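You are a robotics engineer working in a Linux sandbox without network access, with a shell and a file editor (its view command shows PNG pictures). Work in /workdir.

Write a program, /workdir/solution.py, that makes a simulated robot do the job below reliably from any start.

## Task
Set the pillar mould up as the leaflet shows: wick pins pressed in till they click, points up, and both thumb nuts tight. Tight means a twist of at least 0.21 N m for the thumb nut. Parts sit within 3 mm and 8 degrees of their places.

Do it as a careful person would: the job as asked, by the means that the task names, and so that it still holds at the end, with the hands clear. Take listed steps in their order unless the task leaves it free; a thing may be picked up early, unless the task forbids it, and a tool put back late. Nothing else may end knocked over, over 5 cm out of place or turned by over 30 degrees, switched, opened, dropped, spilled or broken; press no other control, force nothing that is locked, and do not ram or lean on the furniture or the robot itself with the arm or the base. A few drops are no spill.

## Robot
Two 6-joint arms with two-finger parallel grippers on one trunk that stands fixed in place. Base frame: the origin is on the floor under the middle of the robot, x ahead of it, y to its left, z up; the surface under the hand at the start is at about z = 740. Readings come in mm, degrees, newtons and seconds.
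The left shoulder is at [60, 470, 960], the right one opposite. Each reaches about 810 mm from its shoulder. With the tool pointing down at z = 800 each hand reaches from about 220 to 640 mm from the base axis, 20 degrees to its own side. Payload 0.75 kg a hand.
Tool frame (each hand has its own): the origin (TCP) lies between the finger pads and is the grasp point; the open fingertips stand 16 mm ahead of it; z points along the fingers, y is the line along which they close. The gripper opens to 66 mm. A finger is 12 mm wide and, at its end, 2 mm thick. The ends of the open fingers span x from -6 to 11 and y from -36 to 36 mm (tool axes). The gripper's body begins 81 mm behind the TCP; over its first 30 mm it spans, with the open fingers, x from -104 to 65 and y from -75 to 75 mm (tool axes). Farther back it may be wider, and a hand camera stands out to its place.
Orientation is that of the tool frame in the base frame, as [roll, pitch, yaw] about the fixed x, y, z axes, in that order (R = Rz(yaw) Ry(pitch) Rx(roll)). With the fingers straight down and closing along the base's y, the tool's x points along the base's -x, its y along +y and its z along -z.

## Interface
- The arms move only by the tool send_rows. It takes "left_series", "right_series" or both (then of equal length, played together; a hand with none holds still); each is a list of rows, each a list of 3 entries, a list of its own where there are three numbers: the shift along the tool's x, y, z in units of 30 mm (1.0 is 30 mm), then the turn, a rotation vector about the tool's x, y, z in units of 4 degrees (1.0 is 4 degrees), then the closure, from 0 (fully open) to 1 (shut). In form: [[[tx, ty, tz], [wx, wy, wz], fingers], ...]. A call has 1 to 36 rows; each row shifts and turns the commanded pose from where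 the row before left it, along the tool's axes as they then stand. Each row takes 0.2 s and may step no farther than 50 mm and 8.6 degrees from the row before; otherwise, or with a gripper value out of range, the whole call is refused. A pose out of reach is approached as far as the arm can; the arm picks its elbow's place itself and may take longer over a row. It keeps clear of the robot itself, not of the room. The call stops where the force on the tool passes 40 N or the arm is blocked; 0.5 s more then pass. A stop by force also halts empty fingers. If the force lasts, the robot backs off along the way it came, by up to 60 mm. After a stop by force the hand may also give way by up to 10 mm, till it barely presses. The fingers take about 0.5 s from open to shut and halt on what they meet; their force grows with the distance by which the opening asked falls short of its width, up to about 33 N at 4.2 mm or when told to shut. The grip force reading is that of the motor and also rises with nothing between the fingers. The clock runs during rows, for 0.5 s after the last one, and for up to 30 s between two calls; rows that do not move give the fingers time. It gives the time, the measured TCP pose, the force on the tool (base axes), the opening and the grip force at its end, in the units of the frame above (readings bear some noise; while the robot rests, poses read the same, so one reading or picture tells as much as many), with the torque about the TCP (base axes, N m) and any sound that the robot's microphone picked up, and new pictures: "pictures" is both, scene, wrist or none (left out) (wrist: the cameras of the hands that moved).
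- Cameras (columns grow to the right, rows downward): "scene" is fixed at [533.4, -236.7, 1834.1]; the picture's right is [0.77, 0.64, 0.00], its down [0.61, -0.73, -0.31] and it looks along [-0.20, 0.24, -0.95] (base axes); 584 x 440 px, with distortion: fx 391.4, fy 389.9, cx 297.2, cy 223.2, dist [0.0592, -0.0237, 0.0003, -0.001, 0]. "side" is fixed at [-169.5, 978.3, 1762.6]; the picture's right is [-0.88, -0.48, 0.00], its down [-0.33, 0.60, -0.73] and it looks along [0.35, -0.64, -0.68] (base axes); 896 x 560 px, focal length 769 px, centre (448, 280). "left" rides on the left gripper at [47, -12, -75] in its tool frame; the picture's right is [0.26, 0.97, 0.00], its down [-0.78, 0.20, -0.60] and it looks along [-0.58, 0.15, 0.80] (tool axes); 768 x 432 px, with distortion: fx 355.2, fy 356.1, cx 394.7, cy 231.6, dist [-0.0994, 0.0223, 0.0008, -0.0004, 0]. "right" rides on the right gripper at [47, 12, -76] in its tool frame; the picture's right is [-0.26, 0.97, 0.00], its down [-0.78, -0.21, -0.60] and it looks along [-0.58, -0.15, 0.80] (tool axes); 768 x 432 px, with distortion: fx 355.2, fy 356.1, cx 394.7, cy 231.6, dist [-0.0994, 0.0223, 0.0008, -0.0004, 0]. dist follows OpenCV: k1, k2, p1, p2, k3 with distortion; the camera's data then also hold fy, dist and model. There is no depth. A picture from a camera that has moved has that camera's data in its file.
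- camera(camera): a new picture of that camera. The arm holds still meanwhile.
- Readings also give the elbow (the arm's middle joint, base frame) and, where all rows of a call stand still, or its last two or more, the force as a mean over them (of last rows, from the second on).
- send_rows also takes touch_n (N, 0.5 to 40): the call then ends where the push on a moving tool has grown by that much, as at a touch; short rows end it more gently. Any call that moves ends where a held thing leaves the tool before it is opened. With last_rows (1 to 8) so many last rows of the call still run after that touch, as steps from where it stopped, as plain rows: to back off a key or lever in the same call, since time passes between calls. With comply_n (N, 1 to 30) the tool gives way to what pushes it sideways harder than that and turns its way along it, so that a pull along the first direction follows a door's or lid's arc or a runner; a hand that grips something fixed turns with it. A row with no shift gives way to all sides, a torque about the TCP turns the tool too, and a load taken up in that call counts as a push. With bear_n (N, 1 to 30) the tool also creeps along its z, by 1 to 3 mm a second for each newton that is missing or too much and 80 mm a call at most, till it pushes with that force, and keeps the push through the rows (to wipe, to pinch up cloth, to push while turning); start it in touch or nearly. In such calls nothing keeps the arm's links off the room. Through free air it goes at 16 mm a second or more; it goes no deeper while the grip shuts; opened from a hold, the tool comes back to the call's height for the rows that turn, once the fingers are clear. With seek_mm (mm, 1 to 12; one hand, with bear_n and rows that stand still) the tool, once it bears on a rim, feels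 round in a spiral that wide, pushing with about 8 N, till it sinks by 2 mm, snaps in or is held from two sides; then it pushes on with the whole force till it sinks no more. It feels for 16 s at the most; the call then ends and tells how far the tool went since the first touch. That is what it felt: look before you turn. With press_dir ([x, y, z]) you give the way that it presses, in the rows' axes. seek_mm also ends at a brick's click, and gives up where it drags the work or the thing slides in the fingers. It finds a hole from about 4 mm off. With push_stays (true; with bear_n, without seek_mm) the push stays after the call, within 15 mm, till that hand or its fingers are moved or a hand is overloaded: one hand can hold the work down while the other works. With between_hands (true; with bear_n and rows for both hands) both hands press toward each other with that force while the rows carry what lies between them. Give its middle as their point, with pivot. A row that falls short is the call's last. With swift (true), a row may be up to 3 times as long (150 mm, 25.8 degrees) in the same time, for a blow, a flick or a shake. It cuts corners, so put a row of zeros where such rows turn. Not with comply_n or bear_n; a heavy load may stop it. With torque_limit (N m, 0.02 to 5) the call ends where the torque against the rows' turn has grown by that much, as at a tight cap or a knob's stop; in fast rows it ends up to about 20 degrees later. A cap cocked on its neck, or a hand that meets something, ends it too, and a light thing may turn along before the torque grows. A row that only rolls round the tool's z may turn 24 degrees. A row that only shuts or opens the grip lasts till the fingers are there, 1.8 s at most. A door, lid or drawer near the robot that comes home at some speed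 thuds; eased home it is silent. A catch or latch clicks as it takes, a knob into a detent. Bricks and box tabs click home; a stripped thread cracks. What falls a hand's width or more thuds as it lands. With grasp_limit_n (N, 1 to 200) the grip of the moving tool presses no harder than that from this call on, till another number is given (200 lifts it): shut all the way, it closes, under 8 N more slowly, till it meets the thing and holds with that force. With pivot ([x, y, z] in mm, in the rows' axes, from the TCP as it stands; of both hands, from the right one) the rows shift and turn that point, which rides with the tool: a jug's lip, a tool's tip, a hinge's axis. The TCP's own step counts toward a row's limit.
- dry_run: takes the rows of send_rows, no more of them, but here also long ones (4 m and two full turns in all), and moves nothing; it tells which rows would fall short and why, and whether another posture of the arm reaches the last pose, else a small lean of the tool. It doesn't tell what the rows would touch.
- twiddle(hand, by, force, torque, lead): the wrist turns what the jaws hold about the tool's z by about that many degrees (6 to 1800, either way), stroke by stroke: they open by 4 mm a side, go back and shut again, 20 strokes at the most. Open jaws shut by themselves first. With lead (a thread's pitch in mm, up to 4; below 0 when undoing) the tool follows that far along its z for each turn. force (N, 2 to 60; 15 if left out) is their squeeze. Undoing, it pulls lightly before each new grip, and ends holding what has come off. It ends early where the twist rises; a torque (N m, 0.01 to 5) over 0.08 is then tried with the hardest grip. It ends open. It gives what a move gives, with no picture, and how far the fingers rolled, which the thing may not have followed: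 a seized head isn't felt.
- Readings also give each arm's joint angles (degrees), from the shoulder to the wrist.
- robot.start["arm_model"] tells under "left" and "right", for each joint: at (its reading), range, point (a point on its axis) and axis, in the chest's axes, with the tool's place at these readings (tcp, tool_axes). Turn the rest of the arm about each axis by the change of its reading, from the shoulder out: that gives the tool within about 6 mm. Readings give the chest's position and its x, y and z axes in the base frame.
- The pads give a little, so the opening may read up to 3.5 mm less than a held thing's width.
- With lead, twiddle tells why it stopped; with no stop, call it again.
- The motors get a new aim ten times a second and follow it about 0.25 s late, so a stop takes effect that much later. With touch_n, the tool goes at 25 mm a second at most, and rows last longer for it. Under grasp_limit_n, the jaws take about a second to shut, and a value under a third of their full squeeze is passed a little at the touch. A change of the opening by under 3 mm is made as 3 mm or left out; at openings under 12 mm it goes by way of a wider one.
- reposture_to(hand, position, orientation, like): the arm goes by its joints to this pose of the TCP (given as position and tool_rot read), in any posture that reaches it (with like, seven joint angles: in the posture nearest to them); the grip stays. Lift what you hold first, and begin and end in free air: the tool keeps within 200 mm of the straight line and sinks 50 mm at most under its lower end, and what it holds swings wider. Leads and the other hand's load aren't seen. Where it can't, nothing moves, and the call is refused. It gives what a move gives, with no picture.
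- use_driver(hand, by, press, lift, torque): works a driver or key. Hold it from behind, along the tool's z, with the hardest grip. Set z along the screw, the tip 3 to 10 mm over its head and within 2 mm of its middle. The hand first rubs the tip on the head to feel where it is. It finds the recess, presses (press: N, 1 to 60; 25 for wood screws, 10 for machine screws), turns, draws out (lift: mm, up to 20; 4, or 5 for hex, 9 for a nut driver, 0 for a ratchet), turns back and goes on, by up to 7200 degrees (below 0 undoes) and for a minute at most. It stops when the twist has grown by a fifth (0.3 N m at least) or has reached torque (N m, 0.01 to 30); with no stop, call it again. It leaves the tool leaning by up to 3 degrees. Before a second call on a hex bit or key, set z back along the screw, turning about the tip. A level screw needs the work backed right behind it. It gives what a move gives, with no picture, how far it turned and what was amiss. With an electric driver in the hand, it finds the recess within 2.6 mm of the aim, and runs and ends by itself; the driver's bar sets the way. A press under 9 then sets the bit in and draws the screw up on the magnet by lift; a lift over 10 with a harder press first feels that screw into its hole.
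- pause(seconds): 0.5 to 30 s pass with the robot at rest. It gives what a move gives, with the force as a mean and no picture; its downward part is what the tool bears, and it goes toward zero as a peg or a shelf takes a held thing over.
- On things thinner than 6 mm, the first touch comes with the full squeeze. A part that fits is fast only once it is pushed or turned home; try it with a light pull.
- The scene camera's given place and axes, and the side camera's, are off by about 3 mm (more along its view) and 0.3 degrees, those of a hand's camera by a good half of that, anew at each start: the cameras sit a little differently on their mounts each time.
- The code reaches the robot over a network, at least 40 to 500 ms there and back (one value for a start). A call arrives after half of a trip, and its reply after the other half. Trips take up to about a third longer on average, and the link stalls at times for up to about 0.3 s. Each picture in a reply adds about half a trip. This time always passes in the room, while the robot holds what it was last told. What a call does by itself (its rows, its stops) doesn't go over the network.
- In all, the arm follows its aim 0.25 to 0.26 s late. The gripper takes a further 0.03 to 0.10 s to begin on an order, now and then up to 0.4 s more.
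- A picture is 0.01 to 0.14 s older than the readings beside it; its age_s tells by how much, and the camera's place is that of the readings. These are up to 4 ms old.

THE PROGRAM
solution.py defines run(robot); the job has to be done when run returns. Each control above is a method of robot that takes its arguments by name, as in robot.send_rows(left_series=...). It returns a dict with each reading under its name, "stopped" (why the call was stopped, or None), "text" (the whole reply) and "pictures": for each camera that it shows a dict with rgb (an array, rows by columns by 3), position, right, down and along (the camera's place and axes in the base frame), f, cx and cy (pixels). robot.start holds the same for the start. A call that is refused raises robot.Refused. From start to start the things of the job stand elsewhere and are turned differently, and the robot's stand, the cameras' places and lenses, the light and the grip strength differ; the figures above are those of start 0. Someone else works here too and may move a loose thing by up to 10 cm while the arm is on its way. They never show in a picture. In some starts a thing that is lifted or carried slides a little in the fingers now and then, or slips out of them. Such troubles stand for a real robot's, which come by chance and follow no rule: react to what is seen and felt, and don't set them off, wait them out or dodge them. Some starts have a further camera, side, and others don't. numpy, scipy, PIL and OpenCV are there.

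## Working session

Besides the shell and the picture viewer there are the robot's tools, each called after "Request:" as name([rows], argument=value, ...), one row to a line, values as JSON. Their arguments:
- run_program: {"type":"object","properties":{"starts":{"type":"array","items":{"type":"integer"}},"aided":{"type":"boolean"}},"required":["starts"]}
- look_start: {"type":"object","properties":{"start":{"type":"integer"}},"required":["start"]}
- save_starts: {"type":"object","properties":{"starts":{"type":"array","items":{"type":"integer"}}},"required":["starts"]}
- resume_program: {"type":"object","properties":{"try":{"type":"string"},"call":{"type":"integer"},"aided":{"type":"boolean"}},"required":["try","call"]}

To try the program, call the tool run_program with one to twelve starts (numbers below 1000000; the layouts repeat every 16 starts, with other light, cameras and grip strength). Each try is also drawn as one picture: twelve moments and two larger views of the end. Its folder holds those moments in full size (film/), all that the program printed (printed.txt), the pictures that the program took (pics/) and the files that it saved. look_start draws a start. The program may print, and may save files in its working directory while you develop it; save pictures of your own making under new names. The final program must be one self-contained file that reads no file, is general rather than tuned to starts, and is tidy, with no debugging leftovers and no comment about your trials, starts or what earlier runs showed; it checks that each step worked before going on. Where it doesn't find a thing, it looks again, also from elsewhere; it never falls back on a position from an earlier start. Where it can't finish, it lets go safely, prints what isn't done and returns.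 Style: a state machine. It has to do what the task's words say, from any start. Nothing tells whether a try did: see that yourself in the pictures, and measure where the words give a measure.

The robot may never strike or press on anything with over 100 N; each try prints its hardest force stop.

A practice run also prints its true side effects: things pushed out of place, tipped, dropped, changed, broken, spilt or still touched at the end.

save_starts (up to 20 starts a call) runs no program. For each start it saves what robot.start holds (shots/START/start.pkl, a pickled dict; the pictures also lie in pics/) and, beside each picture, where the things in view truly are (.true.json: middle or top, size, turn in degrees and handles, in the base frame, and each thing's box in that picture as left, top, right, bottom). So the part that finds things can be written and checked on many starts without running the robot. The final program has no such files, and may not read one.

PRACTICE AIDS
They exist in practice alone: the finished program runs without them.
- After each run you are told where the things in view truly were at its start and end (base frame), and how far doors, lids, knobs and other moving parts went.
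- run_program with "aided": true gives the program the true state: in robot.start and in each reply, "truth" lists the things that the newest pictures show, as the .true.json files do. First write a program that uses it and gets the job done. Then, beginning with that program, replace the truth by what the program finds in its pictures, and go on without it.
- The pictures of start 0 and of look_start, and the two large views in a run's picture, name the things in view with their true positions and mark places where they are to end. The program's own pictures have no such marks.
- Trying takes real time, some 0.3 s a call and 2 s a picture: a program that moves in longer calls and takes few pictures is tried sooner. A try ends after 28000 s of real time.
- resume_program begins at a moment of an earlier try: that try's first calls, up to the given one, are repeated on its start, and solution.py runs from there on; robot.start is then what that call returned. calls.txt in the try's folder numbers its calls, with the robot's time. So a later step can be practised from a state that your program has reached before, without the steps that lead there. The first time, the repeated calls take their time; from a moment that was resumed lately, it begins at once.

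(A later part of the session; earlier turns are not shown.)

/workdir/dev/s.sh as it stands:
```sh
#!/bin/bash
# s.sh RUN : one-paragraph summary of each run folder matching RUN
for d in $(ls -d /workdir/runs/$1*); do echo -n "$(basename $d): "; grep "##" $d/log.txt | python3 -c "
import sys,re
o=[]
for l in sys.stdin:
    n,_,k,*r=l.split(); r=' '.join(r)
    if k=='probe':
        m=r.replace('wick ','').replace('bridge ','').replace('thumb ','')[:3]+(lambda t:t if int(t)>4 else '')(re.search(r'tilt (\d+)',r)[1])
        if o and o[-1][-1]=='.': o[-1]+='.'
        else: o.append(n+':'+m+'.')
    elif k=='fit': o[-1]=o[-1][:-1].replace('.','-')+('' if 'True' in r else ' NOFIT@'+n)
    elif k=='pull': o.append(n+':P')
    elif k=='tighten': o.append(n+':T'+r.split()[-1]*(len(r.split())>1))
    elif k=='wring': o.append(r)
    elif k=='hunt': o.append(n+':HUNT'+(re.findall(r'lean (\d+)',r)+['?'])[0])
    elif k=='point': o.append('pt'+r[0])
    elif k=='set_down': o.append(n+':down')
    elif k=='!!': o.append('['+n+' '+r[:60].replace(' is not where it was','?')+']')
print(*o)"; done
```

Request:
run_program(starts=[112,114,115,120,121,122,123,125,126,127,128,137], aided=true)

```text
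start 112: the program ran to its end; ended at 1280 s after 696 calls; force stops 0; side effects: none; picture: runs/037_start112/film.png
truly, at the start (base frame, mm): mould base middle [379.0, 114.0, 809.0], turned 172.0 degrees; square mould tube middle [425.0, 449.0, 782.0], turned -119.0 degrees; round mould tube middle [298.0, 496.0, 782.0], turned -5.0 degrees; hexagonal mould tube middle [295.0, 298.0, 782.0], turned -42.0 degrees; bridge bar middle [421.0, -274.0, 771.0], turned -112.0 degrees; washer middle [372.0, -168.0, 764.0], turned -112.0 degrees; washer middle [352.0, -218.0, 764.0], turned -112.0 degrees; wick pin middle [509.0, 378.0, 803.0], turned -93.0 degrees; wick pin middle [507.0, 328.0, 803.0], turned -93.0 degrees; wick pin middle [504.0, 278.0, 803.0], turned -93.0 degrees; thumb nut middle [332.0, -268.0, 770.0], turned -112.0 degrees; thumb nut middle [312.0, -318.0, 770.0], turned -112.0 degrees; parts board middle [379.0, -258.0, 753.0], turned -112.0 degrees; pin block middle [508.0, 329.0, 757.0], turned -93.0 degrees; leaflet middle [657.0, 67.0, 873.0], turned -91.0 degrees
truly, at the end (base frame, mm): mould base middle [324.0, -29.0, 809.0], turned -111.0 degrees; square mould tube middle [350.0, 39.0, 800.0], turned -21.0 degrees; round mould tube middle [324.0, -29.0, 800.0], turned 29.0 degrees; hexagonal mould tube middle [299.0, -96.0, 800.0], turned 9.0 degrees; bridge bar middle [324.0, -29.0, 848.0], turned -111.0 degrees; washer middle [280.0, -143.0, 855.0], turned -110.0 degrees; washer middle [367.0, 85.0, 855.0], turned -144.0 degrees; wick pin middle [298.0, -96.0, 814.0], turned 171.0 degrees; wick pin middle [324.0, -29.0, 813.0], turned -1.0 degrees; wick pin middle [349.0, 38.0, 813.0], turned 36.0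 degrees; thumb nut middle [281.0, -143.0, 873.0], turned -95.0 degrees; thumb nut middle [367.0, 85.0, 873.0], turned -84.0 degrees; parts board middle [379.0, -257.0, 753.0], turned -112.0 degrees; pin block middle [507.0, 329.0, 757.0], turned -93.0 degrees
pull: the base is not where it was pulled to
fit: the washer slipped out
fit: the washer slipped out
fit: the thumb nut slipped out
Not done: tightening, tightening

start 114: the program ran to its end; ended at 1101 s after 690 calls; force stops 0; side effects: mould nut was dropped, not set down; mould nut was dropped, not set down; mould bridge was dropped, not set down; picture: runs/037_start114/film.png
truly, at the start (base frame, mm): mould base middle [396.0, 19.0, 809.0], turned -79.0 degrees; square mould tube middle [350.0, 318.0, 782.0], turned 143.0 degrees; round mould tube middle [474.0, 443.0, 782.0], turned 93.0 degrees; hexagonal mould tube middle [514.0, 101.0, 782.0], turned 15.0 degrees; bridge bar middle [493.0, -321.0, 771.0], turned -96.0 degrees; washer middle [417.0, -231.0, 764.0], turned -96.0 degrees; washer middle [411.0, -285.0, 764.0], turned -96.0 degrees; wick pin middle [490.0, 342.0, 803.0], turned -77.0 degrees; wick pin middle [502.0, 294.0, 803.0], turned -77.0 degrees; wick pin middle [513.0, 245.0, 803.0], turned -77.0 degrees; thumb nut middle [405.0, -339.0, 770.0], turned -96.0 degrees; thumb nut middle [399.0, -392.0, 770.0], turned -96.0 degrees; pin block middle [503.0, 295.0, 757.0], turned -77.0 degrees; parts board middle [448.0, -316.0, 753.0], turned -96.0 degrees
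truly, at the end (base frame, mm): mould base middle [359.0, -35.0, 809.0], turned -94.0 degrees; square mould tube middle [364.0, 37.0, 800.0], turned 86.0 degrees; round mould tube middle [359.0, -35.0, 800.0], turned 44.0 degrees; hexagonal mould tube middle [355.0, -107.0, 800.0], turned -34.0 degrees; bridge bar middle [358.0, -35.0, 848.0], turned -94.0 degrees; washer middle [351.0, -157.0, 855.0], turned -85.0 degrees; washer middle [367.0, 87.0, 855.0], turned 22.0 degrees; wick pin middle [354.0, -107.0, 813.0], turned -144.0 degrees; wick pin middle [359.0, -35.0, 813.0], turned -87.0 degrees; wick pin middle [363.0, 37.0, 814.0], turned 62.0 degrees; thumb nut middle [351.0, -157.0, 873.0], turned -145.0 degrees; thumb nut middle [366.0, 87.0, 873.0], turned 13.0 degrees; parts board middle [449.0, -315.0, 753.0], turned -97.0 degrees; pin block middle [500.0, 295.0, 757.0], turned -77.0 degrees
fit: the bridge bar slipped out
fit: the washer slipped out
fit: the washer slipped out
fit: the thumb nut slipped out
fit: the thumb nut slipped out
Not done: tightening, tightening

start 115: the program ran to its end; ended at 2580 s after 1595 calls; force stops 1, the hardest at 40 N; side effects: none; picture: runs/037_start115/film.png
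truly, at the start (base frame, mm): mould base middle [503.0, 67.0, 809.0], turned 24.0 degrees; square mould tube middle [401.0, 316.0, 782.0], turned -86.0 degrees; round mould tube middle [394.0, 245.0, 782.0], turned 160.0 degrees; hexagonal mould tube middle [621.0, 403.0, 782.0], turned 159.0 degrees; bridge bar middle [469.0, -293.0, 771.0], turned -109.0 degrees; washer middle [414.0, -189.0, 764.0], turned -109.0 degrees; washer middle [397.0, -241.0, 764.0], turned -109.0 degrees; wick pin middle [508.0, 403.0, 803.0], turned -78.0 degrees; wick pin middle [519.0, 355.0, 803.0], turned -78.0 degrees; wick pin middle [529.0, 306.0, 803.0], turned -78.0 degrees; thumb nut middle [380.0, -292.0, 770.0], turned -109.0 degrees; thumb nut middle [362.0, -343.0, 770.0], turned -109.0 degrees; pin block middle [520.0, 356.0, 757.0], turned -78.0 degrees; parts board middle [426.0, -279.0, 753.0], turned -109.0 degrees
truly, at the end (base frame, mm): mould base middle [416.0, 110.0, 809.0], turned 52.0 degrees; square mould tube middle [401.0, 316.0, 782.0], turned -86.0 degrees; round mould tube middle [394.0, 245.0, 782.0], turned 160.0 degrees; hexagonal mould tube middle [621.0, 403.0, 782.0], turned 159.0 degrees; bridge bar middle [469.0, -293.0, 771.0], turned -109.0 degrees; washer middle [414.0, -189.0, 764.0], turned -109.0 degrees; washer middle [397.0, -241.0, 764.0], turned -109.0 degrees; wick pin middle [515.0, 403.0, 803.0], turned -75.0 degrees; wick pin middle [364.0, 439.0, 742.0], turned -30.0 degrees; wick pin middle [371.0, 53.0, 813.0], turned -157.0 degrees; thumb nut middle [380.0, -292.0, 770.0], turned -109.0 degrees; thumb nut middle [362.0, -343.0, 770.0], turned -109.0 degrees; parts board middle [426.0, -279.0, 753.0], turned -109.0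 degrees; pin block middle [527.0, 357.0, 757.0], turned -75.0 degrees
fit: the wick pin slipped out
pick: the wick pin is not where it was
set_down: the wick pin did not go back into the block
set_down: the wick pin did not go back into the block
pick: the wick pin is not where it was
pick: the fingers missed the wick pin
set_down: the wick pin slipped out
set_down: the wick pin did not go back into the block
pick: the left arm was stopped
pick: the wick pin is not where it was
Not done: wick pin, wick pin, square tube, round tube, hexagonal tube, bridge bar, washer, washer, thumb nut, thumb nut, tightening, tightening

start 120: the program ran to its end; ended at 1444 s after 759 calls; force stops 0; side effects: mould bridge was dropped, not set down; mould nut was dropped, not set down; mould nut was dropped, not set down; picture: runs/037_start120/film.png
truly, at the start (base frame, mm): mould base middle [532.0, 41.0, 809.0], turned -55.0 degrees; square mould tube middle [361.0, 484.0, 782.0], turned 159.0 degrees; round mould tube middle [408.0, 393.0, 782.0], turned -71.0 degrees; hexagonal mould tube middle [417.0, 274.0, 782.0], turned 11.0 degrees; bridge bar middle [504.0, -257.0, 771.0], turned -98.0 degrees; washer middle [431.0, -165.0, 764.0], turned -98.0 degrees; washer middle [423.0, -219.0, 764.0], turned -98.0 degrees; wick pin middle [570.0, 342.0, 803.0], turned -95.0 degrees; wick pin middle [566.0, 292.0, 803.0], turned -95.0 degrees; wick pin middle [561.0, 242.0, 803.0], turned -95.0 degrees; thumb nut middle [416.0, -272.0, 770.0], turned -98.0 degrees; thumb nut middle [409.0, -326.0, 770.0], turned -98.0 degrees; pin block middle [567.0, 293.0, 757.0], turned -95.0 degrees; parts board middle [459.0, -251.0, 753.0], turned -98.0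 degrees
truly, at the end (base frame, mm): mould base middle [327.0, -145.0, 809.0], turned -95.0 degrees; square mould tube middle [334.0, -73.0, 800.0], turned 85.0 degrees; round mould tube middle [328.0, -145.0, 800.0], turned -136.0 degrees; hexagonal mould tube middle [321.0, -217.0, 800.0], turned -35.0 degrees; bridge bar middle [328.0, -146.0, 848.0], turned -95.0 degrees; washer middle [316.0, -267.0, 855.0], turned 141.0 degrees; washer middle [339.0, -24.0, 855.0], turned 81.0 degrees; wick pin middle [321.0, -217.0, 813.0], turned -169.0 degrees; wick pin middle [327.0, -145.0, 813.0], turned -120.0 degrees; wick pin middle [334.0, -74.0, 813.0], turned 43.0 degrees; thumb nut middle [316.0, -267.0, 865.0], turned -11.0 degrees; thumb nut middle [339.0, -24.0, 873.0], turned -137.0 degrees; parts board middle [459.0, -251.0, 753.0], turned -98.0 degrees
fit: the bridge bar slipped out
fit: the washer slipped out
fit: the washer slipped out
fit: the thumb nut slipped out
fit: the thumb nut slipped out
Not done: tightening, tightening

start 121: the program ran to its end; ended at 1289 s after 597 calls; force stops 0; side effects: none; picture: runs/037_start121/film.png
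truly, at the start (base frame, mm): mould base middle [300.0, 229.0, 809.0], turned -92.0 degrees; square mould tube middle [505.0, 158.0, 782.0], turned 72.0 degrees; round mould tube middle [540.0, 518.0, 782.0], turned -49.0 degrees; hexagonal mould tube middle [322.0, 13.0, 782.0], turned -37.0 degrees; bridge bar middle [415.0, -283.0, 771.0], turned -113.0 degrees; washer middle [368.0, -176.0, 764.0], turned -113.0 degrees; washer middle [347.0, -226.0, 764.0], turned -113.0 degrees; wick pin middle [397.0, 274.0, 803.0], turned -82.0 degrees; wick pin middle [404.0, 224.0, 803.0], turned -82.0 degrees; wick pin middle [411.0, 175.0, 803.0], turned -82.0 degrees; thumb nut middle [326.0, -275.0, 770.0], turned -113.0 degrees; thumb nut middle [305.0, -325.0, 770.0], turned -113.0 degrees; pin block middle [406.0, 225.0, 757.0], turned -82.0 degrees; parts board middle [374.0, -266.0, 753.0], turned -113.0 degrees; leaflet middle [733.0, 78.0, 873.0], turned -85.0 degrees
truly, at the end (base frame, mm): mould base middle [328.0, 16.0, 809.0], turned -83.0 degrees; square mould tube middle [319.0, 88.0, 800.0], turned 7.0 degrees; round mould tube middle [328.0, 17.0, 800.0], turned -109.0 degrees; hexagonal mould tube middle [337.0, -55.0, 800.0], turned -23.0 degrees; bridge bar middle [328.0, 17.0, 848.0], turned -83.0 degrees; washer middle [314.0, 137.0, 855.0], turned 112.0 degrees; washer middle [343.0, -105.0, 855.0], turned -71.0 degrees; wick pin middle [337.0, -55.0, 813.0], turned -126.0 degrees; wick pin middle [328.0, 17.0, 813.0], turned -56.0 degrees; wick pin middle [319.0, 88.0, 813.0], turned 69.0 degrees; thumb nut middle [361.0, -257.0, 760.0], turned -9.0 degrees; thumb nut middle [352.0, -328.0, 760.0], turned -75.0 degrees; parts board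 middle [374.0, -266.0, 753.0], turned -113.0 degrees; pin block middle [404.0, 225.0, 757.0], turned -82.0 degrees
fit: the bridge bar slipped out
fit: the washer slipped out
fit: the washer slipped out
fit: the thumb nut slipped out
fit: the thumb nut slipped out
choose: no way to go on was found
choose: no way to go on was found
choose: no way to go on was found
choose: no way to go on was found
choose: no way to go on was found
choose: no way to go on was found
choose: no way to go on was found
choose: no way to go on was found
choose: no way to go on was found
choose: no way to go on was found
Not done: thumb nut, thumb nut, tightening, tightening

start 122: the program ran to its end; ended at 803 s after 401 calls; force stops 0; side effects: none; picture: runs/037_start122/film.png
truly, at the start (base frame, mm): mould base middle [510.0, 24.0, 809.0], turned -111.0 degrees; square mould tube middle [621.0, 367.0, 782.0], turned 70.0 degrees; round mould tube middle [342.0, 195.0, 782.0], turned -104.0 degrees; hexagonal mould tube middle [371.0, -118.0, 782.0], turned 14.0 degrees; bridge bar middle [520.0, -312.0, 771.0], turned -87.0 degrees; washer middle [431.0, -235.0, 764.0], turned -87.0 degrees; washer middle [433.0, -289.0, 764.0], turned -87.0 degrees; wick pin middle [491.0, 371.0, 803.0], turned -124.0 degrees; wick pin middle [463.0, 329.0, 803.0], turned -124.0 degrees; wick pin middle [435.0, 288.0, 803.0], turned -124.0 degrees; thumb nut middle [436.0, -343.0, 770.0], turned -87.0 degrees; thumb nut middle [438.0, -397.0, 770.0], turned -87.0 degrees; pin block middle [465.0, 329.0, 757.0], turned -124.0 degrees; parts board middle [475.0, -314.0, 753.0], turned -87.0 degrees
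truly, at the end (base frame, mm): mould base middle [439.0, 128.0, 809.0], turned -129.0 degrees; square mould tube middle [621.0, 367.0, 782.0], turned 70.0 degrees; round mould tube middle [363.0, 337.0, 782.0], turned -79.0 degrees; hexagonal mould tube middle [371.0, -118.0, 782.0], turned 14.0 degrees; bridge bar middle [520.0, -312.0, 771.0], turned -87.0 degrees; washer middle [431.0, -235.0, 764.0], turned -87.0 degrees; washer middle [433.0, -289.0, 764.0], turned -87.0 degrees; wick pin middle [430.0, 201.0, 742.0], turned 147.0 degrees; wick pin middle [439.0, 128.0, 813.0], turned -118.0 degrees; wick pin middle [485.0, 184.0, 813.0], turned 100.0 degrees; thumb nut middle [436.0, -343.0, 770.0], turned -87.0 degrees; thumb nut middle [438.0, -397.0, 770.0], turned -87.0 degrees; pin block middle [462.0, 328.0, 757.0], turned -124.0 degrees; parts board middle [475.0, -314.0, 753.0], turned -87.0 degrees
fit: the wick pin slipped out
fit: the wick pin slipped out
pick: the wick pin is not where it was
fit: the wick pin slipped out
choose: no way to go on was found
choose: no way to go on was found
choose: no way to go on was found
choose: no way to go on was found
choose: no way to go on was found
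choose: no way to go on was found
choose: no way to go on was found
choose: no way to go on was found
choose: no way to go on was found
Not done: wick pin, square tube, round tube, hexagonal tube, bridge bar, washer, washer, thumb nut, thumb nut, tightening, tightening

start 123: the program ran to its end; ended at 573 s after 330 calls; force stops 0; side effects: none; picture: runs/037_start123/film.png
truly, at the start (base frame, mm): mould base middle [401.0, -17.0, 809.0], turned -127.0 degrees; square mould tube middle [355.0, 177.0, 782.0], turned -87.0 degrees; round mould tube middle [392.0, 380.0, 782.0], turned 70.0 degrees; hexagonal mould tube middle [523.0, 413.0, 782.0], turned -117.0 degrees; bridge bar middle [450.0, -363.0, 771.0], turned -78.0 degrees; washer middle [350.0, -301.0, 764.0], turned -78.0 degrees; washer middle [361.0, -354.0, 764.0], turned -78.0 degrees; wick pin middle [610.0, 284.0, 803.0], turned -102.0 degrees; wick pin middle [600.0, 235.0, 803.0], turned -102.0 degrees; wick pin middle [589.0, 186.0, 803.0], turned -102.0 degrees; thumb nut middle [372.0, -407.0, 770.0], turned -78.0 degrees; thumb nut middle [383.0, -460.0, 770.0], turned -78.0 degrees; pin block middle [601.0, 235.0, 757.0], turned -102.0 degrees; parts board middle [406.0, -372.0, 753.0], turned -78.0 degrees; leaflet middle [660.0, -171.0, 873.0], turned -85.0 degrees
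truly, at the end (base frame, mm): mould base middle [399.0, 172.0, 809.0], turned -119.0 degrees; square mould tube middle [322.0, 274.0, 782.0], turned -90.0 degrees; round mould tube middle [392.0, 380.0, 782.0], turned 70.0 degrees; hexagonal mould tube middle [523.0, 413.0, 782.0], turned -117.0 degrees; bridge bar middle [450.0, -363.0, 771.0], turned -78.0 degrees; washer middle [350.0, -301.0, 764.0], turned -78.0 degrees; washer middle [361.0, -354.0, 764.0], turned -78.0 degrees; wick pin middle [434.0, 235.0, 813.0], turned -164.0 degrees; wick pin middle [671.0, 243.0, 742.0], turned -32.0 degrees; wick pin middle [398.0, 172.0, 813.0], turned -90.0 degrees; thumb nut middle [372.0, -407.0, 770.0], turned -78.0 degrees; thumb nut middle [383.0, -460.0, 770.0], turned -78.0 degrees; parts board middle [406.0, -372.0, 753.0], turned -78.0 degrees
fit: the wick pin slipped out
choose: no way to go on was found
choose: no way to go on was found
choose: no way to go on was found
choose: no way to go on was found
choose: no way to go on was found
choose: no way to go on was found
choose: no way to go on was found
choose: no way to go on was found
choose: no way to go on was found
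choose: no way to go on was found
Not done: wick pin, square tube, round tube, hexagonal tube, bridge bar, washer, washer, thumb nut, thumb nut, tightening, tightening

start 125: the program ran to its end; ended at 1040 s after 647 calls; force stops 0; side effects: mould washer is still touched; picture: runs/037_start125/film.png
truly, at the start (base frame, mm): mould base middle [512.0, 83.0, 809.0], turned 104.0 degrees; square mould tube middle [665.0, 533.0, 782.0], turned -32.0 degrees; round mould tube middle [412.0, 504.0, 782.0], turned 151.0 degrees; hexagonal mould tube middle [371.0, 250.0, 782.0], turned 71.0 degrees; bridge bar middle [563.0, -268.0, 771.0], turned -78.0 degrees; washer middle [463.0, -206.0, 764.0], turned -78.0 degrees; washer middle [474.0, -259.0, 764.0], turned -78.0 degrees; wick pin middle [483.0, 396.0, 803.0], turned -100.0 degrees; wick pin middle [475.0, 346.0, 803.0], turned -100.0 degrees; wick pin middle [466.0, 297.0, 803.0], turned -100.0 degrees; thumb nut middle [486.0, -312.0, 770.0], turned -78.0 degrees; thumb nut middle [497.0, -365.0, 770.0], turned -78.0 degrees; pin block middle [477.0, 347.0, 757.0], turned -100.0 degrees; parts board middle [519.0, -277.0, 753.0], turned -78.0 degrees; leaflet middle [754.0, 107.0, 873.0], turned -101.0 degrees
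truly, at the end (base frame, mm): mould base middle [396.0, -21.0, 809.0], turned 80.0 degrees; square mould tube middle [383.0, -92.0, 800.0], turned -100.0 degrees; round mould tube middle [396.0, -21.0, 800.0], turned 84.0 degrees; hexagonal mould tube middle [409.0, 50.0, 800.0], turned 20.0 degrees; bridge bar middle [396.0, -21.0, 848.0], turned -100.0 degrees; washer middle [375.0, -142.0, 855.0], turned -30.0 degrees; washer middle [296.0, 101.0, 747.0], turned 21.0 degrees; wick pin middle [409.0, 50.0, 813.0], turned -14.0 degrees; wick pin middle [396.0, -21.0, 813.0], turned -101.0 degrees; wick pin middle [383.0, -92.0, 813.0], turned -127.0 degrees; thumb nut middle [486.0, -311.0, 770.0], turned -78.0 degrees; thumb nut middle [497.0, -364.0, 770.0], turned -78.0 degrees; pin block middle [475.0, 346.0, 757.0], turned -100.0 degrees; parts board middle [519.0, -277.0, 753.0], turned -78.0 degrees
pick: the hexagonal tube is not where it was
fit: the washer slipped out
fit: the washer slipped out
set_down: the right arm was stopped
recover: the right arm was stopped
recover: the right arm was stopped
recover: the right arm was stopped
recover: the right arm was stopped
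recover: the right arm was stopped
recover: the right arm was stopped
recover: the right arm was stopped
recover: the right arm was stopped
give_up: the right arm was stopped
Not done: washer, thumb nut, thumb nut, tightening, tightening
finish: no clear way for the right arm

start 126: the program ran to its end; ended at 2697 s after 1378 calls; force stops 0; side effects: mould washer is still touched; picture: runs/037_start126/film.png
truly, at the start (base frame, mm): mould base middle [314.0, -169.0, 809.0], turned 97.0 degrees; square mould tube middle [434.0, 11.0, 782.0], turned -178.0 degrees; round mould tube middle [563.0, 76.0, 782.0], turned -54.0 degrees; hexagonal mould tube middle [289.0, 329.0, 782.0], turned -97.0 degrees; bridge bar middle [552.0, -330.0, 771.0], turned -99.0 degrees; washer middle [481.0, -237.0, 764.0], turned -99.0 degrees; washer middle [473.0, -290.0, 764.0], turned -99.0 degrees; wick pin middle [537.0, 304.0, 803.0], turned -86.0 degrees; wick pin middle [540.0, 254.0, 803.0], turned -86.0 degrees; wick pin middle [543.0, 204.0, 803.0], turned -86.0 degrees; thumb nut middle [464.0, -343.0, 770.0], turned -99.0 degrees; thumb nut middle [456.0, -397.0, 770.0], turned -99.0 degrees; parts board middle [508.0, -323.0, 753.0], turned -99.0 degrees; leaflet middle [746.0, -153.0, 873.0], turned -94.0 degrees; pin block middle [542.0, 255.0, 757.0], turned -86.0 degrees
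truly, at the end (base frame, mm): mould base middle [309.0, -136.0, 809.0], turned 88.0 degrees; square mould tube middle [307.0, -208.0, 800.0], turned 178.0 degrees; round mould tube middle [309.0, -136.0, 800.0], turned -74.0 degrees; hexagonal mould tube middle [312.0, -64.0, 800.0], turned -92.0 degrees; bridge bar middle [309.0, -136.0, 848.0], turned -92.0 degrees; washer middle [304.0, -258.0, 855.0], turned -55.0 degrees; washer middle [87.0, -307.0, 844.0], turned -101.0 degrees; wick pin middle [312.0, -64.0, 813.0], turned 18.0 degrees; wick pin middle [309.0, -136.0, 813.0], turned -88.0 degrees; wick pin middle [307.0, -208.0, 813.0], turned -138.0 degrees; thumb nut middle [463.0, -345.0, 770.0], turned -98.0 degrees; thumb nut middle [456.0, -398.0, 770.0], turned -98.0 degrees; parts board middle [507.0, -324.0, 753.0], turned -98.0 degrees
pick: the hexagonal tube is not where it was
fit: the bridge bar slipped out
fit: the washer slipped out
fit: the washer slipped out
fit: the washer slipped out
search: the washer was not found
search: the washer was not found
search: the washer was not found
search: the washer was not found
search: the washer was not found
search: the washer was not found
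search: the washer was not found
search: the washer was not found
Not done: washer, thumb nut, thumb nut, tightening, tightening

start 127: the program ran to its end; ended at 1538 s after 747 calls; force stops 0; side effects: none; picture: runs/037_start127/film.png
truly, at the start (base frame, mm): mould base middle [353.0, 91.0, 809.0], turned -74.0 degrees; square mould tube middle [554.0, 524.0, 782.0], turned 88.0 degrees; round mould tube middle [686.0, 318.0, 782.0], turned -11.0 degrees; hexagonal mould tube middle [560.0, 175.0, 782.0], turned 160.0 degrees; bridge bar middle [542.0, -216.0, 771.0], turned -103.0 degrees; washer middle [478.0, -118.0, 764.0], turned -103.0 degrees; washer middle [465.0, -171.0, 764.0], turned -103.0 degrees; wick pin middle [470.0, 428.0, 803.0], turned -107.0 degrees; wick pin middle [455.0, 380.0, 803.0], turned -107.0 degrees; wick pin middle [440.0, 332.0, 803.0], turned -107.0 degrees; thumb nut middle [453.0, -223.0, 770.0], turned -103.0 degrees; thumb nut middle [440.0, -276.0, 770.0], turned -103.0 degrees; parts board middle [498.0, -206.0, 753.0], turned -103.0 degrees; pin block middle [457.0, 380.0, 757.0], turned -107.0 degrees; leaflet middle [747.0, -9.0, 873.0], turned -80.0 degrees
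truly, at the end (base frame, mm): mould base middle [334.0, -174.0, 809.0], turned -92.0 degrees; square mould tube middle [337.0, -101.0, 800.0], turned -2.0 degrees; round mould tube middle [334.0, -173.0, 800.0], turned -68.0 degrees; hexagonal mould tube middle [332.0, -245.0, 800.0], turned -152.0 degrees; bridge bar middle [333.0, -173.0, 848.0], turned -92.0 degrees; washer middle [338.0, -51.0, 855.0], turned -117.0 degrees; washer middle [329.0, -295.0, 855.0], turned -108.0 degrees; wick pin middle [331.0, -246.0, 813.0], turned 164.0 degrees; wick pin middle [334.0, -174.0, 813.0], turned 137.0 degrees; wick pin middle [336.0, -102.0, 813.0], turned 69.0 degrees; thumb nut middle [338.0, -52.0, 873.0], turned -110.0 degrees; thumb nut middle [330.0, -296.0, 873.0], turned 45.0 degrees; pin block middle [452.0, 381.0, 757.0], turned -108.0 degrees
pick: the hexagonal tube is not where it was
fit: the bridge bar slipped out
fit: the washer slipped out
fit: the thumb nut slipped out
fit: the thumb nut slipped out
Not done: tightening, tightening

start 128: the program ran to its end; ended at 1140 s after 582 calls; force stops 0; side effects: none; picture: runs/037_start128/film.png
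truly, at the start (base frame, mm): mould base middle [379.0, 114.0, 809.0], turned 172.0 degrees; square mould tube middle [425.0, 449.0, 782.0], turned -119.0 degrees; round mould tube middle [298.0, 496.0, 782.0], turned -5.0 degrees; hexagonal mould tube middle [295.0, 298.0, 782.0], turned -42.0 degrees; bridge bar middle [421.0, -274.0, 771.0], turned -112.0 degrees; washer middle [372.0, -168.0, 764.0], turned -112.0 degrees; washer middle [352.0, -218.0, 764.0], turned -112.0 degrees; wick pin middle [509.0, 378.0, 803.0], turned -93.0 degrees; wick pin middle [507.0, 328.0, 803.0], turned -93.0 degrees; wick pin middle [504.0, 278.0, 803.0], turned -93.0 degrees; thumb nut middle [332.0, -268.0, 770.0], turned -112.0 degrees; thumb nut middle [312.0, -318.0, 770.0], turned -112.0 degrees; pin block middle [508.0, 329.0, 757.0], turned -93.0 degrees; parts board middle [379.0, -258.0, 753.0], turned -112.0 degrees; leaflet middle [657.0, 67.0, 873.0], turned -91.0 degrees
truly, at the end (base frame, mm): mould base middle [306.0, 14.0, 809.0], turned -105.0 degrees; square mould tube middle [325.0, 84.0, 800.0], turned -15.0 degrees; round mould tube middle [306.0, 14.0, 800.0], turned 39.0 degrees; hexagonal mould tube middle [288.0, -55.0, 800.0], turned 15.0 degrees; bridge bar middle [306.0, 13.0, 848.0], turned -105.0 degrees; washer middle [424.0, -145.0, 742.0], turned -36.0 degrees; washer middle [357.0, -213.0, 763.0], turned -93.0 degrees; wick pin middle [287.0, -56.0, 813.0], turned 152.0 degrees; wick pin middle [306.0, 14.0, 813.0], turned 8.0 degrees; wick pin middle [325.0, 83.0, 813.0], turned 43.0 degrees; thumb nut middle [332.0, -267.0, 770.0], turned -112.0 degrees; thumb nut middle [312.0, -317.0, 770.0], turned -112.0 degrees; parts board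 middle [379.0, -257.0, 753.0], turned -112.0 degrees; pin block middle [505.0, 329.0, 757.0], turned -93.0 degrees
pull: the base is not where it was pulled to
pull: the left arm was stopped
fit: the washer slipped out
pick: the fingers missed the washer
fit: the washer slipped out
pick: the washer is not where it was
pick: the washer is not where it was
pick: the washer is not where it was
pick: the washer is not where it was
pick: the washer is not where it was
pick: the washer is not where it was
pick: the washer is not where it was
Not done: washer, washer, thumb nut, thumb nut, tightening, tightening

start 137: the program ran to its end; ended at 1137 s after 615 calls; force stops 0; side effects: none; picture: runs/037_start137/film.png
truly, at the start (base frame, mm): mould base middle [300.0, 229.0, 809.0], turned -92.0 degrees; square mould tube middle [505.0, 158.0, 782.0], turned 72.0 degrees; round mould tube middle [540.0, 518.0, 782.0], turned -49.0 degrees; hexagonal mould tube middle [322.0, 13.0, 782.0], turned -37.0 degrees; bridge bar middle [415.0, -283.0, 771.0], turned -113.0 degrees; washer middle [368.0, -176.0, 764.0], turned -113.0 degrees; washer middle [347.0, -226.0, 764.0], turned -113.0 degrees; wick pin middle [397.0, 274.0, 803.0], turned -82.0 degrees; wick pin middle [404.0, 224.0, 803.0], turned -82.0 degrees; wick pin middle [411.0, 175.0, 803.0], turned -82.0 degrees; thumb nut middle [326.0, -275.0, 770.0], turned -113.0 degrees; thumb nut middle [305.0, -325.0, 770.0], turned -113.0 degrees; pin block middle [406.0, 225.0, 757.0], turned -82.0 degrees; leaflet middle [733.0, 78.0, 873.0], turned -85.0 degrees; parts board middle [374.0, -266.0, 753.0], turned -113.0 degrees
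truly, at the end (base frame, mm): mould base middle [325.0, 35.0, 809.0], turned -84.0 degrees; square mould tube middle [317.0, 107.0, 800.0], turned 6.0 degrees; round mould tube middle [325.0, 36.0, 800.0], turned -110.0 degrees; hexagonal mould tube middle [333.0, -36.0, 800.0], turned -24.0 degrees; bridge bar middle [325.0, 35.0, 848.0], turned -84.0 degrees; washer middle [337.0, -86.0, 855.0], turned 37.0 degrees; washer middle [311.0, 156.0, 855.0], turned -29.0 degrees; wick pin middle [332.0, -36.0, 813.0], turned -128.0 degrees; wick pin middle [325.0, 35.0, 814.0], turned -69.0 degrees; wick pin middle [317.0, 107.0, 813.0], turned 65.0 degrees; thumb nut middle [338.0, -86.0, 873.0], turned -34.0 degrees; thumb nut middle [311.0, 157.0, 873.0], turned -157.0 degrees; parts board middle [375.0, -264.0, 753.0], turned -113.0 degrees; pin block middle [407.0, 222.0, 757.0], turned -83.0 degrees
fit: the washer slipped out
fit: the washer slipped out
fit: the thumb nut slipped out
Not done: tightening, tightening
```

```bash
cd /workdir; ls; wc -l src/*.py; grep -c OK tmp/m1.txt tmp/m2.txt; grep -B1 '!!' tmp/m1.txt tmp/m2.txt | head -30; ps aux | grep mock | head; bash dev/s.sh 037
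```

```text
build.py
dev
pics
runs
shots
solution.py
src
start0
tmp
   171 src/00_head.py
   108 src/10_models.py
   175 src/20_vision.py
    44 src/25_held.py
   230 src/30_arm.py
   241 src/40_room.py
   101 src/45_survey.py
    89 src/47_fallen.py
    30 src/50_calibrate.py
   175 src/55_plan.py
   462 src/60_skills.py
   226 src/80_job.py
  2052 total
tmp/m1.txt:42
tmp/m2.txt:48
tmp/m1.txt-134 159s v5 v5 Lsqu0>500,400 Lrou10>600,460 P-122/15/240 Lpin0 Lpin0 Lpin10 Lsqu0 P122/0/240 Rhex0 
tmp/m1.txt:   !!choose: no way to go on was found 
tmp/m1.txt:   !!choose: no way to go on was found P122/-75/60 
tmp/m1.txt:   !!choose: no way to go on was found 
tmp/m1.txt:   !!choose: no way to go on was found 
tmp/m1.txt:   !!choose: no way to go on was found 
tmp/m1.txt:   !!Not done: round tube, bridge bar, washer, washer, thumb nut, thumb nut, tightening, tighte [ 440. -174.  -90.]
agent    10332  0.0  0.0   4320  2636 ?        S    11:25   0:00 grep mock
037_start112: 83:pin 112:pin 146:pin--- 227:squ 254:rou 282:hex [312 pull: the base? pulled to] 344:P 362:P 384:P 412:bar [428 fit: the washer slipped out] 454:HUNT2 484:was [502 fit: the washer slipped out] 528:HUNT1 554:was22 585:nut [601 fit: the thumb nut slipped out] 627:HUNT0 663:nut21-- [694 Not done: tightening, tightening]
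037_start114: 83:P 111:pin5- 150:pin 179:pin-- 232:squ 258:rou 287:hex5 316:P [327 fit: the bridge bar slipped out] 349:HUNT1 390:bar [413 fit: the washer slipped out] 435:HUNT1 474:was [492 fit: the washer slipped out] 514:HUNT1 541:was24 [558 fit: the thumb nut slipped out] 580:HUNT1 608:nut [625 fit: the thumb nut slipped out] 647:HUNT0 683:nut26 [688 Not done: tightening, tightening]
037_start115: 74:P 94:P 121:pin [140 fit: the wick pin slipped out] 159:HUNT94 [163 pick: the wick pin?] ptF ptT 201:down ptT 223:pin45-------- NOFIT@304 [304 set_down: the wick pin did not go back into the block] 319:pin46-------- NOFIT@392 [392 set_down: the wick pin did not go back into the block] 406:pin48- 424:down [427 pick: the wick pin?] 461:HUNT164 ptT [473 pick: the fingers missed the wick pin] ptT [495 set_down: the wick pin slipped out] 514:HUNT91 ptT 549:down pt NOFIT@566 [566 set_down: the wick pin did not go back into the block] 587:down ptT 616:down ptT 643:down ptT 675:down ptT 712:down ptT 742:down ptF ptF ptT 787:down ptT 817:down ptT 846:down ptT 875:down ptT 904:down ptT 936:down ptT 965:down ptT 995:down ptT 1022:down ptT 1049:down ptT 1077:down ptT 1106:down ptF ptF ptT 1151:down ptT 1181:down ptF ptF ptT 1221:down ptT 1248:down ptT 1276:down ptT 1305:down ptT 1332:down ptF ptF ptT 1372:down ptT 1400:down ptT 1431:down ptT 1459:down ptF ptT [1477 pick: the left arm was stopped] ptF ptT 1517:down ptF [1526 pick: the wick pin?] 1551:HUNT91 ptF ptT 1590:down [1593 Not done: wick pin, wick pin, square tube, round tube, hexag]
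037_start120: 79:down 102:P 131:pin 171:pin 204:pin 234:squ 266:rou 294:hex 321:P 339:P 361:P [374 fit: the bridge bar slipped out] 396:HUNT3 434:bar 460:P [473 fit: the washer slipped out] 495:HUNT1 [509 fit: the washer slipped out] 531:HUNT1 556:was 596:was9 [612 fit: the thumb nut slipped out] 634:HUNT31 [646 fit: the thumb nut slipped out] 668:HUNT0 708:nut 752:nut44 [757 Not done: tightening, tightening]
037_start121: 77:pin 107:pin 139:pin 167:squ 195:rou 222:hex 253:P [264 fit: the bridge bar slipped out] 286:HUNT1 325:bar [341 fit: the washer slipped out] 363:HUNT0 397:was [413 fit: the washer slipped out] 435:HUNT0 463:was31-- [497 fit: the thumb nut slipped out] 516:HUNT179 [528 fit: the thumb nut slipped out] 547:HUNT179 [547 choose: no way to go on was found] [552 choose: no way to go on was found] [557 choose: no way to go on was found] [562 choose: no way to go on was found] [567 choose: no way to go on was found] [572 choose: no way to go on was found] [577 choose: no way to go on was found] [582 choose: no way to go on was found] [587 choose: no way to go on was found] [592 choose: no way to go on was found] [595 Not done: thumb nut, thumb nut, tightening, tightening]
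037_start122: 78:P 102:P [115 fit: the wick pin slipped out] 137:HUNT88 163:down ptF ptT 200:pin50 205:down 228:pin [251 fit: the wick pin slipped out] 273:HUNT178 298:pin [310 pick: the wick pin?] [329 fit: the wick pin slipped out] 355:HUNT93 [355 choose: no way to go on was found] [361 choose: no way to go on was found] [366 choose: no way to go on was found] [371 choose: no way to go on was found] [376 choose: no way to go on was found] [381 choose: no way to go on was found] [386 choose: no way to go on was found] [391 choose: no way to go on was found] [396 choose: no way to go on was found] [399 Not done: wick pin, square tube, round tube, hexagonal tube,]
037_start123: 83:P 113:pin [134 fit: the wick pin slipped out] 156:HUNT? 171:HUNT90 200:pin10 [208 choose: no way to go on was found] [214 choose: no way to go on was found] 236:P [236 choose: no way to go on was found] [242 choose: no way to go on was found] 278:down 299:P [299 choose: no way to go on was found] [305 choose: no way to go on was found] [310 choose: no way to go on was found] [315 choose: no way to go on was found] [320 choose: no way to go on was found] [325 choose: no way to go on was found] [328 Not done: wick pin, square tube, round tube, hexagonal tube,]
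037_start125: 73:P 94:P 113:P 137:pin 171:pin 203:pin 231:rou [240 pick: the hexagonal tube?] 279:hex 311:squ10 341:P 369:bar [388 fit: the washer slipped out] 414:HUNT1 445:was [461 fit: the washer slipped out] 487:HUNT1 524:was30-------- NOFIT@631 [637 set_down: the right arm was stopped] [639 recover: the right arm was stopped] [640 recover: the right arm was stopped] [641 recover: the right arm was stopped] [642 recover: the right arm was stopped] [643 recover: the right arm was stopped] [644 recover: the right arm was stopped] [645 recover: the right arm was stopped] [646 recover: the right arm was stopped] [647 give_up: the right arm was stopped] [647 Not done: washer, thumb nut, thumb nut, tightening, tighteni] [647 finish: no clear way for the right arm]
037_start126: 74:P 96:P 124:pin 150:pin 186:pin [198 pick: the hexagonal tube?] 237:hex 264:squ6 300:down 320:rou 351:P [363 fit: the bridge bar slipped out] 389:HUNT2 416:bar [436 fit: the washer slipped out] 462:HUNT1 486:was- [517 fit: the washer slipped out] 543:HUNT29 [564 fit: the washer slipped out] 587:HUNT? 602:HUNT? 620:HUNT? 636:HUNT? 651:HUNT? 667:HUNT? [667 search: the washer was not found] 686:HUNT? 701:HUNT? 719:HUNT? 735:HUNT? 750:HUNT? 766:HUNT? [766 search: the washer was not found] 789:HUNT? 804:HUNT? 822:HUNT? 838:HUNT? 853:HUNT? 869:HUNT? [869 search: the washer was not found] 892:HUNT? 907:HUNT? 925:HUNT? 941:HUNT? 956:HUNT? 972:HUNT? [972 search: the washer was not found] 991:HUNT? 1006:HUNT? 1024:HUNT? 1040:HUNT? 1055:HUNT? 1071:HUNT? [1071 search: the washer was not found] 1094:HUNT? 1109:HUNT? 1127:HUNT? 1143:HUNT? 1158:HUNT? 1174:HUNT? [1174 search: the washer was not found] 1197:HUNT? 1212:HUNT? 1230:HUNT? 1246:HUNT? 1261:HUNT? 1277:HUNT? [1277 search: the washer was not found] 1296:HUNT?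 1311:HUNT? 1329:HUNT? 1345:HUNT? 1360:HUNT? 1376:HUNT? [1376 search: the washer was not found] [1376 Not done: washer, thumb nut, thumb nut, tightening, tighteni]
037_start127: 75:P 100:pin- 150:pin 177:pin 206:squ [215 pick: the hexagonal tube?] 261:hex 296:down 316:rou 347:P 368:P [381 fit: the bridge bar slipped out] 406:HUNT1 436:bar 468:was [484 fit: the washer slipped out] 510:HUNT0 549:was [566 fit: the thumb nut slipped out] 592:HUNT0 624:nut [640 fit: the thumb nut slipped out] 666:HUNT91 706:down 740:nut [745 Not done: tightening, tightening]
037_start128: 88:pin 116:pin 150:pin 186:squ 213:rou 241:hex 264:P [285 pull: the base? pulled to] [300 pull: the left arm was stopped] 324:P 343:P 363:P 386:P 409:bar [428 fit: the washer slipped out] 454:HUNT27 [468 pick: the fingers missed the washer] [491 fit: the washer slipped out] 513:HUNT28 [517 pick: the washer?] [527 pick: the washer?] [537 pick: the washer?] [547 pick: the washer?] [557 pick: the washer?] [567 pick: the washer?] [577 pick: the washer?] [580 Not done: washer, washer, thumb nut, thumb nut, tightening, ]
037_start137: 82:pin 110:pin 138:pin 170:squ 197:rou 228:hex 261:P 287:bar5 [306 fit: the washer slipped out] 328:HUNT0 357:was [377 fit: the washer slipped out] 399:HUNT0 428:was35---- [499 fit: the thumb nut slipped out] 521:HUNT1 559:nut 592:nut35- [613 Not done: tightening, tightening]
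```

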